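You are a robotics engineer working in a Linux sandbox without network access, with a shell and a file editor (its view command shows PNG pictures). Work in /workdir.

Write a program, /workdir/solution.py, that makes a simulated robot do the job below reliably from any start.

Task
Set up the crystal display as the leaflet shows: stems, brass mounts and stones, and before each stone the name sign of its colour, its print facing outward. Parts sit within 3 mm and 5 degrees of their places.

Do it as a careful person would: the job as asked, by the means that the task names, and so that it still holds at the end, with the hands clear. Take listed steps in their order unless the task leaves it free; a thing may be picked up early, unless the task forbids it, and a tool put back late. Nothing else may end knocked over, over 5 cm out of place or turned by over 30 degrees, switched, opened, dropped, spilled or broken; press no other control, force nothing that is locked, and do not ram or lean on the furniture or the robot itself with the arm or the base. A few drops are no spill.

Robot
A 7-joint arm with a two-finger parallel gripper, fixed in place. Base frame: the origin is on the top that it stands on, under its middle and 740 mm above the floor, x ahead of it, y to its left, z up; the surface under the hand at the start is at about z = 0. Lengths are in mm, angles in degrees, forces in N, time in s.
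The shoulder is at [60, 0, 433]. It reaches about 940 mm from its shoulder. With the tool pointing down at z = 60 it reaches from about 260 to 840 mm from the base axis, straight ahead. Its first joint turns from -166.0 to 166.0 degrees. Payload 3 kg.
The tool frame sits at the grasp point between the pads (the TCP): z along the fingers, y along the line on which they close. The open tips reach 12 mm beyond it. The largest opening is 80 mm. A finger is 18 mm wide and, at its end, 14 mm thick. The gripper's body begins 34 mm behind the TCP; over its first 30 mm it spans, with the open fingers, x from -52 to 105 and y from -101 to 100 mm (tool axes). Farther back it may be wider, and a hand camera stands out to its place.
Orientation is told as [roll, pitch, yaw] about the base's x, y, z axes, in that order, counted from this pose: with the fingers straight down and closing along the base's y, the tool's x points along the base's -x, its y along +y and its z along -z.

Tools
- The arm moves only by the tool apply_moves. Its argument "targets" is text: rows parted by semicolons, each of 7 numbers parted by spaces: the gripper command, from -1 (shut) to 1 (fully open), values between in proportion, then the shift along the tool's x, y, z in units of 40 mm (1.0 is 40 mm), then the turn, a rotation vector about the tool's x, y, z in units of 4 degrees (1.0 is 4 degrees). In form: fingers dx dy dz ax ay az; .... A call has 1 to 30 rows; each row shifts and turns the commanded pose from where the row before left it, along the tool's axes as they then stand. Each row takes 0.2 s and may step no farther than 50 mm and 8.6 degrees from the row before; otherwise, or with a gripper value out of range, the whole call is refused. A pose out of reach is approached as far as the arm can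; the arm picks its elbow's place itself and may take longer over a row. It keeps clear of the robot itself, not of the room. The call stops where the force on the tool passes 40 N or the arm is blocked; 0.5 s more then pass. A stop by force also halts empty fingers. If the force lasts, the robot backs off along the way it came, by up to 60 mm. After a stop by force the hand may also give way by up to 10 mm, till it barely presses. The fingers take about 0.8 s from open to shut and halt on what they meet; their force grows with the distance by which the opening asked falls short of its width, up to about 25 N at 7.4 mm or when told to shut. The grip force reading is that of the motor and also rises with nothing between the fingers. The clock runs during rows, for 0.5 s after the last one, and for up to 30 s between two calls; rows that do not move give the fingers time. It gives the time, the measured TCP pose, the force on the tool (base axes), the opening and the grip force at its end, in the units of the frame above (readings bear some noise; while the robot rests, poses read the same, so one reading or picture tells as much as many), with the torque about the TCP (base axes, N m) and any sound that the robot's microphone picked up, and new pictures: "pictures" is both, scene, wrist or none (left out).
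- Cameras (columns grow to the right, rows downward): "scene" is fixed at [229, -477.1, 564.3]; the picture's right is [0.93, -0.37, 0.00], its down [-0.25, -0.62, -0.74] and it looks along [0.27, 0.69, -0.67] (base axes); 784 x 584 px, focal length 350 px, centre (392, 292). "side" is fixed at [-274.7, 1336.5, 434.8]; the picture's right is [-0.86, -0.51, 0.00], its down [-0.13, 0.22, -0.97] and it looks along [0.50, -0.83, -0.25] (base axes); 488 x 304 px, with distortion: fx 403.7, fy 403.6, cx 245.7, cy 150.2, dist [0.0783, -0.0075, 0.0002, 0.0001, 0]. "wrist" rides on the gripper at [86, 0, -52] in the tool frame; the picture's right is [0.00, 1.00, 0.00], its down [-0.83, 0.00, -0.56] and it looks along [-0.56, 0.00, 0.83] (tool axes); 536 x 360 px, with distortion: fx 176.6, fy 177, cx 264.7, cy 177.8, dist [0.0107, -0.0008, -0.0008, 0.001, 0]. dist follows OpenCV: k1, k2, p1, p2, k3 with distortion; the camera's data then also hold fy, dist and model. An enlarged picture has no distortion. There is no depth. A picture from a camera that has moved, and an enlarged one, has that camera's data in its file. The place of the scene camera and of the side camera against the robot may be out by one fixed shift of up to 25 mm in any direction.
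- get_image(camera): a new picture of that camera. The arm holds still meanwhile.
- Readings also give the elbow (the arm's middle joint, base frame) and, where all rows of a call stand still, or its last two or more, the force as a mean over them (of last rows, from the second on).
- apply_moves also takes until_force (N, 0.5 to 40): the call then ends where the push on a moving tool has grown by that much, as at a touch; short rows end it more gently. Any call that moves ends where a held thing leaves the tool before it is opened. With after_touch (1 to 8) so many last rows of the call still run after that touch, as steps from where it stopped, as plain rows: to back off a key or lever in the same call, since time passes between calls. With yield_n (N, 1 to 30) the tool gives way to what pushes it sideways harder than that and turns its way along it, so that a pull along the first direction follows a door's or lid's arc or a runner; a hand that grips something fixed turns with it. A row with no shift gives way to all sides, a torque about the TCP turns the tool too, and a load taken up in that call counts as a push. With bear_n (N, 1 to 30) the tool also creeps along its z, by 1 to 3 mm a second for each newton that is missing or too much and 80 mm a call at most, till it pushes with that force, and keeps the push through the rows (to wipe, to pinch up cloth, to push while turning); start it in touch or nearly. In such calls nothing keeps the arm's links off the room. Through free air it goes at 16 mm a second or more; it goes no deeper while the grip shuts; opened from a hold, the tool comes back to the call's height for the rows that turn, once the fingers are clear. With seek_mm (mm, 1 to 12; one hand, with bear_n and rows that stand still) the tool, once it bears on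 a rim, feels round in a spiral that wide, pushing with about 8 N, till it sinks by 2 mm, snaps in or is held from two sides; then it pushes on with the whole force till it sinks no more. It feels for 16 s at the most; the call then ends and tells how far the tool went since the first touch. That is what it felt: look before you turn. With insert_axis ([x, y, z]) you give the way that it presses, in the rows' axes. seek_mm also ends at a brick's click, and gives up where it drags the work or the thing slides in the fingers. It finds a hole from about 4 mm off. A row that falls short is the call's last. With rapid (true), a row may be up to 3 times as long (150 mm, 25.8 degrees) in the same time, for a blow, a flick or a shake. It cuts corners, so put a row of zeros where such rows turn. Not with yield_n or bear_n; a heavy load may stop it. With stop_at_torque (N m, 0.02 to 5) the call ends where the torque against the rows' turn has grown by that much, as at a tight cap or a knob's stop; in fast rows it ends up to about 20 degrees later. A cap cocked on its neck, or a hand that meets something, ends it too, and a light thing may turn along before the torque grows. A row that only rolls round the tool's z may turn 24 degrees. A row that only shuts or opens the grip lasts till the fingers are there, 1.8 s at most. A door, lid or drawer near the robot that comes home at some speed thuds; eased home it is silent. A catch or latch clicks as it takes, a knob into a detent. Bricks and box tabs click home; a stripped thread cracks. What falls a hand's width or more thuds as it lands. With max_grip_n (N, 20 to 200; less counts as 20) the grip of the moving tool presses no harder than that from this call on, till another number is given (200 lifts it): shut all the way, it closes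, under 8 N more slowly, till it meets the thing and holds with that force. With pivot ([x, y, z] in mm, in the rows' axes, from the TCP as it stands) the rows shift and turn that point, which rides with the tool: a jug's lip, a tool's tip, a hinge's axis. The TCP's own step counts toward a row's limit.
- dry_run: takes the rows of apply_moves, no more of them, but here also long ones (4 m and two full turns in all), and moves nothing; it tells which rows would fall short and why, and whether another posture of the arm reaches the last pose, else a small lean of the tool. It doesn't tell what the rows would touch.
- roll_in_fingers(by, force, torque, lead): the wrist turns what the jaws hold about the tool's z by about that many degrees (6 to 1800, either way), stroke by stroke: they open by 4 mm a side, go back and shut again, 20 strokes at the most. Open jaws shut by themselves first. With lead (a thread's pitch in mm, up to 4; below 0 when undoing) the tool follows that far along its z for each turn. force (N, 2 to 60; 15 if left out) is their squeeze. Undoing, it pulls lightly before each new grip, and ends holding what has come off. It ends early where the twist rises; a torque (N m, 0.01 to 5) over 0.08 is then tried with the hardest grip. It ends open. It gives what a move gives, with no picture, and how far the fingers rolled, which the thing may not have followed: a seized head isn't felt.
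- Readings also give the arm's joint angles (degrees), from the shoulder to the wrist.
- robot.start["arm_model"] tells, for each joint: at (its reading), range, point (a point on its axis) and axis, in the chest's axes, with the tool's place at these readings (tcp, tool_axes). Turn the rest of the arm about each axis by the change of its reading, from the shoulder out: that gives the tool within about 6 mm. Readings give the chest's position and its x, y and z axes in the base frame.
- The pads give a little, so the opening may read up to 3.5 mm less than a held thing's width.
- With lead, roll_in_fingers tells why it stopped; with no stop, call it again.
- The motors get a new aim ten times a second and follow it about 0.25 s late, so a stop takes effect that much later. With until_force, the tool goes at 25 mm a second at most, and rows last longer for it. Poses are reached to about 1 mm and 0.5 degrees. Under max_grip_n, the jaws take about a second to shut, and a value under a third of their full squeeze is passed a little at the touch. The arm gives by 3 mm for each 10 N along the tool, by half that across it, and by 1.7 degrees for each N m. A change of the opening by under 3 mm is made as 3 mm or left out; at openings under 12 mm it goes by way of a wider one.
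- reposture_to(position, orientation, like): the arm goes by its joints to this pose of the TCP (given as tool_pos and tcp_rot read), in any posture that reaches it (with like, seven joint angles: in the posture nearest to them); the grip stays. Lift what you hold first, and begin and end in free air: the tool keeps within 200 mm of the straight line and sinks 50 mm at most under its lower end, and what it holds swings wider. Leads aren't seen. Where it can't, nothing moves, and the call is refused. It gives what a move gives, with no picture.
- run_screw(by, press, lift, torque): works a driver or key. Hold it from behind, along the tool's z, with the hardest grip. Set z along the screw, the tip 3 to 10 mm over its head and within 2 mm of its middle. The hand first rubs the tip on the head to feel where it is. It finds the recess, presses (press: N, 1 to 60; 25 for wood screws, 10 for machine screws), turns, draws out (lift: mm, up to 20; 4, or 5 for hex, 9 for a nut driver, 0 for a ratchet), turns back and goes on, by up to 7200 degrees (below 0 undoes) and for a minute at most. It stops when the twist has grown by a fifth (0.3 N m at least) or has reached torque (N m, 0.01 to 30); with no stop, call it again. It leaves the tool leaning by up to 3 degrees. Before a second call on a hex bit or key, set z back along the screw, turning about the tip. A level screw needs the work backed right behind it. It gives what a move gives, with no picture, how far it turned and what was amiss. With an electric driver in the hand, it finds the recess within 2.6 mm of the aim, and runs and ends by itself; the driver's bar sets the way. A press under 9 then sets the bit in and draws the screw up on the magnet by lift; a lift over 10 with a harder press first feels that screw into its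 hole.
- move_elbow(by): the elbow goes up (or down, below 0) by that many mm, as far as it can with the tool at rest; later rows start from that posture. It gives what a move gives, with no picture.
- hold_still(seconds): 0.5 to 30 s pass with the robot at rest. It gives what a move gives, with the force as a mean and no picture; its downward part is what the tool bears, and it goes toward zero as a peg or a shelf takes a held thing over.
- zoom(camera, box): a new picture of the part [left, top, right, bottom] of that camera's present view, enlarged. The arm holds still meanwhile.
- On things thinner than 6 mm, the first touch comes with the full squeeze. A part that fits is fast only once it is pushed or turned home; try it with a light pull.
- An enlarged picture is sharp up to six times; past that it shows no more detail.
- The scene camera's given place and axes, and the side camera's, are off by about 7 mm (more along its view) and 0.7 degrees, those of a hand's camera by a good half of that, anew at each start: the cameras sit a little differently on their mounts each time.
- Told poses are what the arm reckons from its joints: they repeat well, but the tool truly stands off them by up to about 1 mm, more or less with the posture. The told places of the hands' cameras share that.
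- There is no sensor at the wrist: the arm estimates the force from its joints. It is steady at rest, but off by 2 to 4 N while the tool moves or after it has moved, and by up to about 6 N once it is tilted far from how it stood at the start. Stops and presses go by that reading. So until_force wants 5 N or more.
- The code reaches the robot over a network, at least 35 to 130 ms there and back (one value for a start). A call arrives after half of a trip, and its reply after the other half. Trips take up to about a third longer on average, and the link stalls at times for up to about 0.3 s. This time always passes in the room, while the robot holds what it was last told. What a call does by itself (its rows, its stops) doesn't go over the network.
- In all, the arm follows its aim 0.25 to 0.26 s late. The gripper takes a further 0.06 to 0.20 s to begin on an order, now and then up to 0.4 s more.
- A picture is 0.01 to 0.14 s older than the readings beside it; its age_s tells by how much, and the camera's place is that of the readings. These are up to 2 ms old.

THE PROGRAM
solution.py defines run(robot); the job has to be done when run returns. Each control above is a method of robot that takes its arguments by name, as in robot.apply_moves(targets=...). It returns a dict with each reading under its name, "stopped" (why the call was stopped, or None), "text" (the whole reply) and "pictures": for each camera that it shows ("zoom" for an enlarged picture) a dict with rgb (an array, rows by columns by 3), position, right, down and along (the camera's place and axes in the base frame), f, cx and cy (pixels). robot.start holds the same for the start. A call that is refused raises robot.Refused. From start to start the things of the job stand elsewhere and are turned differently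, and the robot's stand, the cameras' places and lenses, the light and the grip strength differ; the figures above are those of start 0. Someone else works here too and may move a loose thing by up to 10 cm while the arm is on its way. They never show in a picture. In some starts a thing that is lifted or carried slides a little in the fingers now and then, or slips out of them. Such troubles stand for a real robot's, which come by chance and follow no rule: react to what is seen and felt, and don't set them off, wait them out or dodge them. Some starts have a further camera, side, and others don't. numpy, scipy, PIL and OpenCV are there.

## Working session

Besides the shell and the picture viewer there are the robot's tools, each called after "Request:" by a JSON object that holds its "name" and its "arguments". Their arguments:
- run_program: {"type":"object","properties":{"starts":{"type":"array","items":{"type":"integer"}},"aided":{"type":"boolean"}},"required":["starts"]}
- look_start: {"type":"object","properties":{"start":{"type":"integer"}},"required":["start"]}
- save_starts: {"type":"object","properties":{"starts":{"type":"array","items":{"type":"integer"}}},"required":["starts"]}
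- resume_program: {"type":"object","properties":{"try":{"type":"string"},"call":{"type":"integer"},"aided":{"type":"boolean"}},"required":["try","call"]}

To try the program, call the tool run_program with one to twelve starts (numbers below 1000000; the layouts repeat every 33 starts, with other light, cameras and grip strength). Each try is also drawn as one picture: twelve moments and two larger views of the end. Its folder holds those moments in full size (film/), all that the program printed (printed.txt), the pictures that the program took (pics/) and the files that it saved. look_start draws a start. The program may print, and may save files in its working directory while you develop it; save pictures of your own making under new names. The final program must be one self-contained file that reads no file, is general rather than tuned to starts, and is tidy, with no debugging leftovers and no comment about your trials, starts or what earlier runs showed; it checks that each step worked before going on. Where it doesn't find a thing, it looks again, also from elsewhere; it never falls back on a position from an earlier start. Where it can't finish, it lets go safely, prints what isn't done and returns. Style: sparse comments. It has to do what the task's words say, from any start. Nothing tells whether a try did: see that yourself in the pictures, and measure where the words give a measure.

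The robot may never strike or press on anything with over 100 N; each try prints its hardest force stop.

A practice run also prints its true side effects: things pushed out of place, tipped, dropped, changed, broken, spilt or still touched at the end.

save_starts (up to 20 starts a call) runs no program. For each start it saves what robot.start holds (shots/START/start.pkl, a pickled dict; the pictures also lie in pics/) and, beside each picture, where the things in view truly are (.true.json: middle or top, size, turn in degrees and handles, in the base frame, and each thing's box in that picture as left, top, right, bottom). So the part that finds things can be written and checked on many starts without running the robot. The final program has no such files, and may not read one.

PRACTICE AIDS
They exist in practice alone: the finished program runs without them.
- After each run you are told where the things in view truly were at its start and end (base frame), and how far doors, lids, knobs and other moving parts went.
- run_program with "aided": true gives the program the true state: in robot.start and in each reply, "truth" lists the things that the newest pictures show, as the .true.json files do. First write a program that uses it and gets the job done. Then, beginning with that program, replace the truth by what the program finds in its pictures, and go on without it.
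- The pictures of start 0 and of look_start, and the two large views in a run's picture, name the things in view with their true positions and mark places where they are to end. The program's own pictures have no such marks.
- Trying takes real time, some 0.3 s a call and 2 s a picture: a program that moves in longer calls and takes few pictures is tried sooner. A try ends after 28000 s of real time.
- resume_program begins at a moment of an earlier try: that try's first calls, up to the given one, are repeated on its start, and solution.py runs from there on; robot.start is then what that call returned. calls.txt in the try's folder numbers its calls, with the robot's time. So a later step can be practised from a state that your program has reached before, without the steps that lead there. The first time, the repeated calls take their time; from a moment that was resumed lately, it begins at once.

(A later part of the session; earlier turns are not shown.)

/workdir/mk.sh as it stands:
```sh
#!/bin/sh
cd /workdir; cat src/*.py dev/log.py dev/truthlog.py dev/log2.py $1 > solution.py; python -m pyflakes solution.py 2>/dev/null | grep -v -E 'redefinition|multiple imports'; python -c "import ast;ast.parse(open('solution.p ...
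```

```bash
cd /workdir && ./mk.sh && ls && cat dev/rep.sh
```

```text
dev
mk.sh
pics
runs
shots
solution.py
src
start0
#!/bin/sh
# rep.sh RUN : short report
for d in /workdir/runs/$1*; do echo "== ${d##*/}"; grep -E '^(EVAL|TILT|STROKE|SHOVE|FEEL|NOTSITS|Trouble|Not done|SLID|END|Trace|DRAG|TESTDROP|IDENT|SEARCHED F|READ|PUSH|RESCUE|DIG|PUT .* on mat|TAKE.* lean ([3-9][0-9]|1[0-9][0-9]) )|Error|REFUSED' $d/printed.txt | grep -v 'is not where it was' | sed -E 's/  +/ /g; s/\([^ ]*, .*\) tilt/tilt/; s/ t=[0-9]+//' | cut -c1-${2:-120} | awk '/^FEEL/{printf "%s%s ", $NF, ($0~/False/)?"x":""; next} {if($0!=last)print; last=$0}' | head -${3:-14}; done
```

```bash
cd /workdir && dev/rep.sh 028 170 70
```

```text
== 028_start36
1 1 3 1 1 SHOVE yellow sign -3 True
STROKE yellow sign [-2.1 -2.1 0. ] tilt 0
SHOVE blue sign -3 True
STROKE blue sign [-2.1 -2.1 0. ] tilt 0
TILT blue name sign 5
SHOVE pink sign 3 True
STROKE pink sign [2.1 2.1 0. ] tilt 0
TILT pink name sign 5
STROKE yellow sign [2.3 2.6 0. ] tilt 0
STROKE pink sign [-2.2 -2. 0. ] tilt 0
TILT pink name sign 1
STROKE blue sign [2.8 2.1 0. ] tilt 0
TILT blue name sign 0
1 SLID [80] 90 mm stem [ 0.6 -0.4 78.1] err [-0.4 0.1 0.5] lean 0/0
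SLID [81, 82] 90 mm stem [ 0.8 -0.2 77.5] err [0.1 0.1 0.6] lean 0/0
1 1 5 1 1 1 1 1 1 1 1 1 1 1 SHOVE blue sign 3 True
STROKE blue sign [2.1 2.1 0. ] tilt 29
TILT blue name sign 2
SHOVE pink sign -3 True
STROKE pink sign [-2.1 -2.1 0. ] tilt 42
TILT blue name sign 0
TILT pink name sign 4
SHOVE yellow sign -3 True
STROKE yellow sign [-2.1 -2.1 0. ] tilt 0
STROKE yellow sign [2.1 1.9 0. ] tilt 0
STROKE pink sign [1.7 1.9 0. ] tilt 42
TILT pink name sign 1
EVAL 16 worst 1.9 OK
END real 949 clock 1224
== 028_start70
 REFUSED it found no way there; nothing moved [ 31. 22. -37. 153. -110. -12. -71.] [ 34. 12. -26. 157. -67. 8. -101.] [422. 85. 158.] [ 10. 11. 178.]
 REFUSED it found no way there; nothing moved [ 76. 43. -68. 142. -111. -27. -43.] [ 64. 26. -47. 149. -68. -3. -82.] [454. 146. 143.] [ 8. 19. 175.]
 REFUSED it found no way there; nothing moved [ 78. 44. -62. 137. -105. -21. -37.] [ 66. 27. -43. 146. -63. 1. -78.] [464. 180. 143.] [ 7. 22. 171.]
 REFUSED it found no way there; nothing moved [ 98. 50. -81. 135. -117. -31. -15.] [ 79. 31. -55. 145. -72. -5. -63.] [472. 196. 161.] [ 3. 27. 168.]
Trouble: found no way
 REFUSED it found no way there; nothing moved [ 84. 42. -62. 133. -110. -16. -18.] [ 72. 26. -45. 143. -68. 4. -65.] [475. 215. 162.] [ 4. 27. 166.]
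 REFUSED it found no way there; nothing moved [ 98. 54. -76. 130. -114. -30. -5.] [ 80. 34. -54. 141. -70. -5. -56.] [484. 225. 160.] [ -1. 29. 163.]
 REFUSED it found no way there; nothing moved [ 95. 48. -72. 131. -114. -24. -5.] [ 79. 30. -52. 142. -69. -1. -57.] [484. 231. 170.] [ -1. 29. 161.]
 REFUSED it found no way there; nothing moved [ 98. 51. -76. 130. -113. -28. -2.] [ 81. 32. -54. 141. -69. -4. -55.] [488. 233. 170.] [ -3. 29. 160.]
Trouble: found no way
SLID [26] green sign [ 9.7 0.1 41.2] err [-1.5 -0.2 -0.1] lean 3/4
TILT green name sign 3
1 1 TILT green name sign 0
1 1 1 6x SLID [64] pink sign [-14.2 0.6 33.2] err [ 0. 8.3 -7.7] lean 6/1
SLID [65, 66] pink sign [-2.6 -0.1 29.6] err [ 0.1 3.6 -1. ] lean 12/1
14x Trouble: the pink sign does not go in
SLID [70] pink sign [-15.5 -0.4 33.1] err [ 0.5 9. -5.2] lean 25/17
1x 14x Trouble: the pink sign does not go in
SLID [75] pink sign [-18.6 -0.2 36.6] err [ 0.4 13.2 -8. ] lean 24/20
SLID [76, 77] pink sign [-18.8 0.1 36.7] err [ 1.2 14.2 -8.4] lean 24/20
1 NOTSITS pink sign [-0.37 0.17 5.69] lean 1.0 sway 0.7 [80, 81] err [ 0.1 7.3 -0.4] lean 1/13
NOTSITS pink sign [-0.38 0.52 3.5 ] lean 13.4 sway 4.5 [80, 81, 82] err [ 0.1 9.3 -2.9] lean 13/13
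NOTSITS pink sign [-0.05 3.7 2.88] lean 13.3 sway 7.6 [81, 82, 83] err [ 1.7 11.6 -3.4] lean 13/13
Trouble: the pink sign sits askew
SLID [87] pink sign [15.2 -0.3 29. ] err [-0. 14.6 -4.7] lean 20/0
6x SLID [91] pink sign [-4.4 0.1 30.6] err [ 0.3 7.6 -3.7] lean 19/0
SLID [92, 93] pink sign [-5. 0. 30.7] err [ 0.3 6.6 -2.7] lean 19/1
Trouble: the pink sign sits too awkwardly in the fingers
SLID [95] pink sign [11.4 -0.3 37.1] err [ 0.9 16.7 -6.4] lean 28/18
1x SLID [99] pink sign [ 9.3 0.2 39.1] err [ 1.1 16.3 -8.1] lean 26/18
TILT pink name sign 18
14x Trouble: the pink sign does not go in
PUT pink sign [ 396.8 -324.7 34.3] on mat
IDENT #104 sign score 0.68 ov 0.93 [ 391. -330. 17.] err [ 0.4 -0.2 0. ] lean 0/0
READ pink sign read lean 180 front [ 0.7 -0.7 -0. ]
RESCUE pink sign real 996
TAKE pink sign [ 391. -330. 34.] cost 10.6 tilt 55/29 lean 180
PUT pink sign [ 381.8 -356.7 18.9] on mat
IDENT #111 sign score 0.72 ov 0.98 [ 373. -303. 2.] err [-0.7 -0.4 0. ] lean 90/90
READ pink sign unread lean 90 front [ 0. -0. -1.]
TAKE pink sign [ 373. -286. 2.] cost 11.9 tilt 44/45 lean 89
TILT purple name sign 2
TILT green name sign 2
1 TILT purple name sign 0
TILT pink name sign 0
TILT green name sign 0
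READ pink sign read lean 0 front [-1. -0. -0.]
SHOVE blue sign 3 True
STROKE blue sign [3. 0. 0.] tilt 0
TILT blue name sign 5
SHOVE green sign -3 True
STROKE green sign [-3. -0. 0.] tilt 0
TILT green name sign 3
TILT green name sign 6
SHOVE purple sign -3 True
STROKE purple sign [-3. -0. 0.] tilt 0
TILT purple name sign 4
TILT purple name sign 6
STROKE green sign [3.9 0.9 0. ] tilt 0
TILT green name sign 1
STROKE purple sign [3.5 0.4 0. ] tilt 0
TILT purple name sign 0
TILT purple name sign 2
TILT purple name sign 0
STROKE blue sign [-3.4 0.4 0. ] tilt 0
TILT blue name sign 0
1 1 1 1 1 1 1 1 1 1 1 IDENT #203 stone yellow score 0.77 ov 0.98 [ 462. -162. 13.] lean 91/?
TAKE yellow stone [ 438. -153. 13.] cost 8.8 tilt 31/60 lean 91
1 1 1 Trouble: things have been moved
1 SHOVE green sign 3 False
== 028_start84
6x 14x Trouble: the green sign does not go in
SLID [32] green sign [-21.6 -1.9 40.7] err [ -2.4 -16.9 -17.1] lean 8/1
SLID [33, 34] green sign [-20.7 -1.8 40.9] err [ -2.8 -16.7 -17.4] lean 7/1
1x 1x Trouble: the green sign does not go in
1x SLID [42] green sign [-10.5 -1.7 42.1] err [ -3.1 -13.4 -15.9] lean 10/6
1x Trouble: the green sign does not go in
PUT green sign [ -70.7 -404.8 37.1] on mat
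IDENT #47 sign score 0.55 ov 0.90 [ -42. -348. 2.] err [ 0.1 -0.3 0. ] lean 90/90
READ green sign read lean 90 front [-0. 0. 1.]
RESCUE green sign real 431
TAKE green sign [ -42. -365. 2.] cost 20.1 tilt 25/65 lean 90
1 1 DRAG green sign [ 25.38 -15.99 0. ] [ 180.36 -228.35 -0.26] 0.15674780415849776
TILT green name sign 2
TILT green name sign 4
DRAGGED [ 202.56 -239.06 0.34] 0.8507212221950032
2 1 1 SLID [92] blue sign [-3. -1.3 27.3] err [-0.8 0.5 0.7] lean 0/0
2 DRAG green sign [-21.92 11.9 -0. ] [ 201.84 -240.01 0.22] 0.9270963557581133
TILT purple name sign 6
TILT pink name sign 4
TILT pink name sign 1
TILT green name sign 6
DRAGGED [ 186.8 -235.01 0.49] 0.3479303745603166
DRAG green sign [-6.78 7.02 -0. ] [ 186.8 -235.01 0.49] 0.3479303745603166
TILT green name sign 4
TILT green name sign 6
DRAGGED [ 181.49 -231.49 0.55] 0.0393682027893616
DRAG green sign [-1.3 3.61 -0. ] [ 181.49 -231.49 0.55] 0.0393682027893616
TILT green name sign 3
TILT green name sign 5
TILT green name sign 1
DRAGGED [ 181.25 -231.47 0.68] 0.0322159997354525
SHOVE blue sign 3 True
STROKE blue sign [3. 0. 0.] tilt 0
TILT blue name sign 6
SHOVE green sign 3 True
STROKE green sign [3. 0. 0.] tilt 0
TILT green name sign 6
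SHOVE pink sign -3 True
STROKE pink sign [-3. -0. 0.] tilt 7
TILT pink name sign 5
STROKE green sign [-3.5 -0.6 0. ] tilt 0
TILT green name sign 1
STROKE yellow sign [ 3.6 -0.4 0. ] tilt 0
STROKE pink sign [ 3.9 -0.2 0. ] tilt 14
TILT pink name sign 1
STROKE blue sign [-3.5 -0.6 0. ] tilt 0
TILT blue name sign 0
1 1 6x 14x Trouble: the 90 mm stem does not go in
1 1 1 1 1 1 1 1 1 1 SLID [203] pink stone [13.8 -1.4 17.7] err [0.9 1.4 0.9] lean 4/0
1 1 1 SHOVE pink sign -3 False
SHOVE blue sign 3 True
STROKE blue sign [ 3. -0. 0.] tilt 42
TILT blue name sign 3
SHOVE yellow sign 3 True
STROKE yellow sign [ 3. -0. 0.] tilt 0
TILT blue name sign 1
STROKE yellow sign [-4.2 -0.6 0. ] tilt 0
STROKE yellow sign [-2.1 -0.1 0. ] tilt 0
STROKE yellow sign [ 3.7 -0.1 0. ] tilt 0
EVAL 16 worst 1.9 [('purple name sign', [-1.6, 0.5, 0.1], 6)]
END real 1652 clock 2028
```

```bash
cd /workdir && ls runs/028_start84 && grep -n -iE 'force|stopp' runs/028_start84/printed.txt | head; grep -n -iE 'force|stopp' runs/028_start70/printed.txt | head; tail -25 runs/028_start70/printed.txt | cut -c1-200; cat dev/log.py dev/log2.py dev/truthlog.py
```

```text
calls.txt
film
film.png
pics
printed.txt
shots.pkl
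solution.py
49:   slide [ -1.18   0.47 -40.69] {'until_force': 10} miss [-0.32 -0.37 -0.31] F [-0.5  0.7 -0.4] w 18.0  
52:   slide [  0.93  11.53 -31.16] {'until_force': 10} miss [-0.53 -0.53  0.06] F [-1.7 -0.3  1.1] w 18.0  
56:   slide [ 0.  0. 18.] {'until_force': 25} miss [-0.3 -0.4  0. ] F [ 0.7 -0.6 -1.1] w 4.0  
58:   slide [ 0.3  0.4 70. ] {'until_force': 25} miss [-0.5  0.3 -0.1] F [ 0.  -2.  -0.5] w 4.0  
68:   slide [ -0.32  -1.17 -39.7 ] {'until_force': 8} miss [ 0.42 -0.43  0.4 ] F [-0.9 -0.1  1.2] w 4.0  
93:   slide [ -0.46   0.04 -20.02] {'until_force': 8} miss [ 0.26 -0.34 -0.28] F [-0.9  0.9  1.4] w 4.0  
99:   slide [ 0.    0.   -5.62] {'until_force': 6} miss [ 0.2  -0.4   2.72] F [ 0.2 -0.1 -0.1] w 4.0 stopped in row 8: the force on the tool changed by as much as was asked; the commanded pose now lies on the row's line, as far along as the tool got 
101:   slide [0.5  0.74 0.18] {'until_force': 8} miss [ 0.4  -0.24  0.62] F [-0.6 -0.6 -1.4] w 4.0  
104:   slide [ 0.    0.   -4.62] {'until_force': 6} miss [ 0.1  -0.1   3.02] F [ 0.5 -0.7  0.2] w 4.0 stopped in row 6: the force on the tool changed by as much as was asked; the commanded pose now lies on the row's line, as far along as the tool got 
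106:   slide [ 1.08 -1.63  0.18] {'until_force': 8} miss [ 0.02 -0.87  0.72] F [ 0.1 -0.1  0. ] w 4.0  
49:   slide [-20.75   1.3  -45.44] {'until_force': 10} miss [-0.25  0.3   0.54] F [-2.  -1.4 -0.6] w 64.1  
52:   slide [ -6.05  -0.05 -13.22] {'until_force': 10} miss [ 0.05 -0.55 -0.08] F [-1.5  0.3 -0.4] w 64.1  
55:   slide [ 0.  0. 18.] {'until_force': 25} miss [-0.1  0.1  0.4] F [-1.  -1.3 -2. ] w 49.2  
57:   slide [29.64 -1.72 63.04] {'until_force': 25} miss [-0.54  0.32 -0.04] F [-1.9  0.2 -2.5] w 49.2  
189:   slide [-24.16   1.57 -51.51] {'until_force': 8} miss [-0.14 -0.17  0.21] F [-0.8  0.3 -1.3] w 49.0  
213:   slide [ -0.72 -11.98  11.98] {'until_force': 8} miss [ 0.62  0.18 -0.28] F [-1.4  0.8 -1.6] w 49.0  
214:   slide [  0.1  11.8 -11.7] {'until_force': 8} miss [-1.1 -0.2  0. ] F [-2.8  0.1 -0.3] w 49.0  
215:   slide [1.1 0.2 0. ] {'until_force': 8} miss [ 0.9 -0.1  0. ] F [-3.2  0.1 -1.4] w 49.0  
216:   slide [-0.9  0.1  0. ] {'until_force': 8} miss [ 0.1 -0.1  0.5] F [-1.7  0.3 -1.3] w 49.0  
242:   slide [  5.49  -0.12 -19.06] {'until_force': 8} miss [-0.19 -0.38  0.06] F [-1.4  0.7 -1.4] w 49.0  



























import pickle,time,traceback,sys
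np.set_printoptions(suppress=True,precision=2,linewidth=160)
_look=Arm.look;SHOTS=[];IDENTS=[];FITS=[];T0=time.time()
def look(self,around=None,border=1.15):
    v=_look(self,around,border);v.n=len(SHOTS);d=v.__dict__.copy();del d['smooth'];d['rgb']=cv2.imencode('.png',v.rgb)[1] if v.n<0 else v.rgb;d['truth']=list(LAST);SHOTS.append(('',d));return v
Arm.look=look
SHAPES={id(BASE):'BASE',id(STEM_RACK):'STEM_RACK',id(SIGN_RACK):'SIGN_RACK',id(LEAFLET):'LEAFLET',id(SIGN.shape):'SIGN.shape',id(MOUNT.shape):'MOUNT.shape'}
SHAPES.update({id(k.shape):'STEMS[%d].shape'%n for n,k in STEMS.items()});SHAPES.update({id(k.shape):'STONES["%s"].shape'%n for n,k in STONES.items()})
_fit=fit
def fit(shape,T,views,ways,spread,blocks=(),trust=None,lengthwise=False):
    f=_fit(shape,T,views,ways,spread,blocks,trust,lengthwise);who=sys._getframe(1).f_code.co_name
    if who in('refit','refined'): who=sys._getframe(2).f_code.co_name
    if who[0]!='<' and who not in('explain','count_stems','find_block','pose_of'):
        v=views[-1];name=SHAPES.get(id(shape),'?')
        FITS.append((v.n,who,name,T,f.T,np.array(ways),spread,trust,list(map(tuple,blocks)),v.T))
        A=v.tool[:3,:3].T if 'hold' in who else np.eye(3)
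        print('   fit#%d %s %s score %.2f seen %.2f d'%(v.n,who,name[:14],f.score,f.seen),A@(apply(f.T,shape.middle)-apply(T,shape.middle)),A@rotvec(f.T[:3,:3]@T[:3,:3].T))
    return f
_slide=Arm.slide
def slide(self,goal,step=20.0,rest=0,**o):
    a=self.T;r=_slide(self,goal,step,rest,**o)
    print('   slide',goal[:3,3]-a[:3,3],o or '','miss',self.T[:3,3]-goal[:3,3],'F',self.force.round(1),'w %.1f'%self.opening,self.stopped or '',self.reply.get('sound') or '')
    return r
Arm.slide=slide
_hop=Arm.hop
def hop(self,q):
    if not hasattr(self.robot,'_rp'):
        rp=self.robot._rp=self.robot.reposture_to
        def wrapped(**k):
            try: return rp(**k)
            except Exception as e: print('   REFUSED',e,self.q.round(),np.round(k['like']),np.round(k['position']),np.round(k['orientation']));raise
        self.robot.reposture_to=wrapped
    r=_hop(self,q)
    if not r or abs(self.q-q).max()>10: print('   hop',r,(self.q-q).round(),self.stopped)
    return r
Arm.hop=hop
def dump(S):
    sc=S.scene
    pickle.dump((SHOTS,S.arm.error,dict(table=sc.table,mat=sc.mat,things=[t.T for t in sc.things],parts=[(p.kind.name,p.shape.height,p.colour,p.T) for p in sc.parts]),FITS,IDENTS),open('shots.pkl','wb'))
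    print('END real %.0f clock %.0f'%(time.time()-T0,S.arm.reply['clock']));print('\n'*3000)
_ex=Scene.explain
def explain(self,blob,views,*a):
    s,t=_ex(self,blob,views,*a)
    if len(views)==1 and t: print('   blob#%d'%blob.view.n,blob.colour,'%.2f'%s,t,t.T[:3,3].round(1),round(yaw_of(t.T)),'tilt %d'%angle(t.T[:3,2],Z))
    return s,t
Scene.explain=explain
_pm=Surveyor.print_misses
def pm(self,sign,view):
    r=_pm(self,sign,view);print('   print#%d'%view.n,None if r is None else r.round());return r
Surveyor.print_misses=pm

def _wrap(cls,name,before=None,after=None):
    f=getattr(cls,name)
    def g(self,*a,**k):
        if before: before(self,*a)
        r=f(self,*a,**k)
        if after: after(self,r,*a)
        return r
    setattr(cls,name,g)
clock=lambda s:'t=%.0f'%s.arm.reply['clock']
_wrap(Handler,'grasp',lambda s,p,plan:print('TAKE',p,p.T[:3,3].round(),'cost %.1f'%plan.cost,tuple(plan.grip),'tilt %d/%d'%(angle(plan.take.at[:3,2],-Z),angle(plan.leave.at[:3,2],-Z)),'lean %d'%lean_of(p.T),clock(s)))
_wrap(Handler,'put',lambda s,h,seat:print('PUT',s.part,((h.T@seat) if h else seat)[:3,3].round(1),'on',(h if h.kind else 'block') if h else 'mat',clock(s)))
_wrap(Handler,'feel_in',None,lambda s,r,mouth,home,n:print('FEEL',s.part,r,(s.arm.T-mouth)[:3,3],'toolx',mouth[:2,0].round(1),'pecks',PECKS[0]))
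_wrap(Handler,'hold_in',None,lambda s,r,v:print('SLID' if r else 'HOLD',[w.n for w in v],s.part,s.held[:3,3].round(1),versus(s.part.kind,s.part.colour,s.part.T)))
_wrap(Handler,'sits',None,lambda s,r,p,v:print('SITS' if r else 'NOTSITS',p,(p.T-p.home)[:3,3]+(p.T-p.home)[:3,:3]@p.shape.middle,'lean %.1f'%lean_of(p.T),'sway %.1f'%np.linalg.norm(p.sway),[w.n for w in v],versus(p.kind,p.colour,p.T)))
_wrap(Handler,'stroke',lambda s,p,q,st:print('STROKE',p,(st[2]-st[1])[:3,3].round(1),'tilt %d'%angle(st[1][:3,2],-Z),clock(s)))
_wrap(Handler,'drag',lambda s,h,d:print('DRAG',h,d,h.holder.T[:3,3],yaw_of(h.holder.T)),lambda s,r,h,d:print('DRAGGED',h.holder.T[:3,3],yaw_of(h.holder.T)))
_wrap(Surveyor,'notice',None,lambda s,r,v:r and print('NOTICE #%d'%v.n,s.scene.parts[-1],s.scene.parts[-1].T[:3,3].round()))
_wrap(Surveyor,'search',lambda s,k,c:print('SEARCH',k.name,c,'#%d'%len(SHOTS),clock(s)),lambda s,r,k,c:print('SEARCHED',r,'#%d'%len(SHOTS)))
_wrap(Surveyor,'read_sign',None,lambda s,r,p,v:print('READ',p,'unread' if p.unread else 'read','lean %.0f'%lean_of(p.T),'front',-p.T[:3,0].round(1)))
_wrap(Handler,'push',None,lambda s,r,p,*a:print('PUSH',p,r,p.middle.round()))
_wrap(Builder,'rescue',lambda s,p,o:print('RESCUE',p,'real %.0f'%(time.time()-T0)))
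_wrap(Builder,'dig_out',lambda s,p,*o:print('DIG',p,'real %.0f'%(time.time()-T0)))
def snap(sc): return dict(table=sc.table,mat=sc.mat,things=[t.T for t in sc.things],parts=[(p.kind.name,p.shape.height,p.colour,p.T) for p in sc.parts])
def ident(sc,r,kind,spot,bd):
    m=apply(r[2],kind.shape.middle);colour=next((c for c,k in STONES.items() if k is kind),None)
    print('IDENT #%d'%bd[0].view.n,kind.name,colour or '','score %.2f ov %.2f'%r[:2],m.round(),versus(kind,colour,r[2]))
    IDENTS.append(([b.view.n for b in bd],spot,(kind.name,kind.shape.height,colour),snap(sc),r,true_of(kind,colour,m)))
_wrap(Scene,'pose_of',None,ident)
_wrap(Surveyor,'forget',lambda s,p:print('FORGET',p,p.T[:3,3].round(),clock(s)))
_wrap(Surveyor,'take_stock',None,lambda s,r:print('STOCK',r,'base',s.scene.base.T[:3,3],yaw_of(s.scene.base.T),[(str(p),p.T[:2,3].round().tolist()) for p in s.scene.parts if not p.holder],clock(s)))
PECKS=[0];BUILDER=[];_nt=next_try
def next_try(tried,spread):
    PECKS[0]=len(tried)+1;return _nt(tried,spread)
def evaluate(B):
    B.arm.robot.get_image(camera='scene');bad=[];Bi=inv(B.scene.base.T);goals=[]
    for p in B.places:
        T=p.seat;q=p
        while q.below: q=q.below;T=q.seat@T
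        goals.append((p.kind.name,p.colour,apply(T,p.kind.shape.middle)))
    worst=0
    for t in LAST:
        c=apply(Bi,t['centre']);g=[c-m for k,col,m in goals if k in t['name'] and (col or '') in t['name']]
        if g:
            d=min(g,key=np.linalg.norm);worst=max(worst,np.linalg.norm(d))
            if np.linalg.norm(d)>2.2 or t['tilt']>3: bad.append((t['name'],d.round(1).tolist(),t['tilt']))
    print('EVAL',len(LAST),'worst %.1f'%worst,bad or 'OK')
def run(robot):
    watch(robot);B=Builder(robot);BUILDER[:]=[B]
    try:
        try: B.build()
        except Trouble as t: print('Not done:',t)
        B.finish();print('BASE',B.scene.base.T[:3,3],yaw_of(B.scene.base.T));evaluate(B)
    except Exception: print(traceback.format_exc())
    dump(B)

KNOWN={};TILT={};LAST=[]
def true_of(kind,colour,p):
    c=[t for t in LAST if kind.name in t['name'] and (colour or '') in t['name']]
    return min(c,key=lambda t:np.linalg.norm(t['centre']-p)) if c else None
def versus(kind,colour,T):
    m=apply(T,kind.shape.middle);t=true_of(kind,colour,m)
    return 'err %s lean %.0f/%d'%((m-t['centre']).round(1),lean_of(T),t['tilt']) if t else 'lean %.0f/?'%lean_of(T)
def watch(robot):
    def note(r):
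        if r.get('truth'): LAST[:]=r['truth']
        for t in r.get('truth') or []:
            c=np.array(t['centre']);L=KNOWN.setdefault(t['name'],[])
            if not L or min(np.linalg.norm(c-p) for p in L)>3:
                if L: print('      truth',t['name'],c,'yaw',t['yaw'],'tilt',t['tilt'])
                L.append(c)
            if 'sign' in t['name'] and abs(c[2]-40)<2:
                if abs(t['tilt']-TILT.get(t['name'],0))>1: print('TILT',t['name'],t['tilt'],'t=%.0f'%r.get('clock',0));TILT[t['name']]=t['tilt']
    note(robot.start)
    for name in ('zoom','get_image','apply_moves','reposture_to'):
        def mk(f,name):
            def g(**k):
                r=f(**k);note(r)
                if 'heard' in r['text'] or 'sound' in r['text'] or 'microph' in r['text']: print('      SOUND',{k:v for k,v in r.items() if 'sound' in k or 'hear' in k})
                return r
            return g
        setattr(robot,name,mk(getattr(robot,name),name))
```

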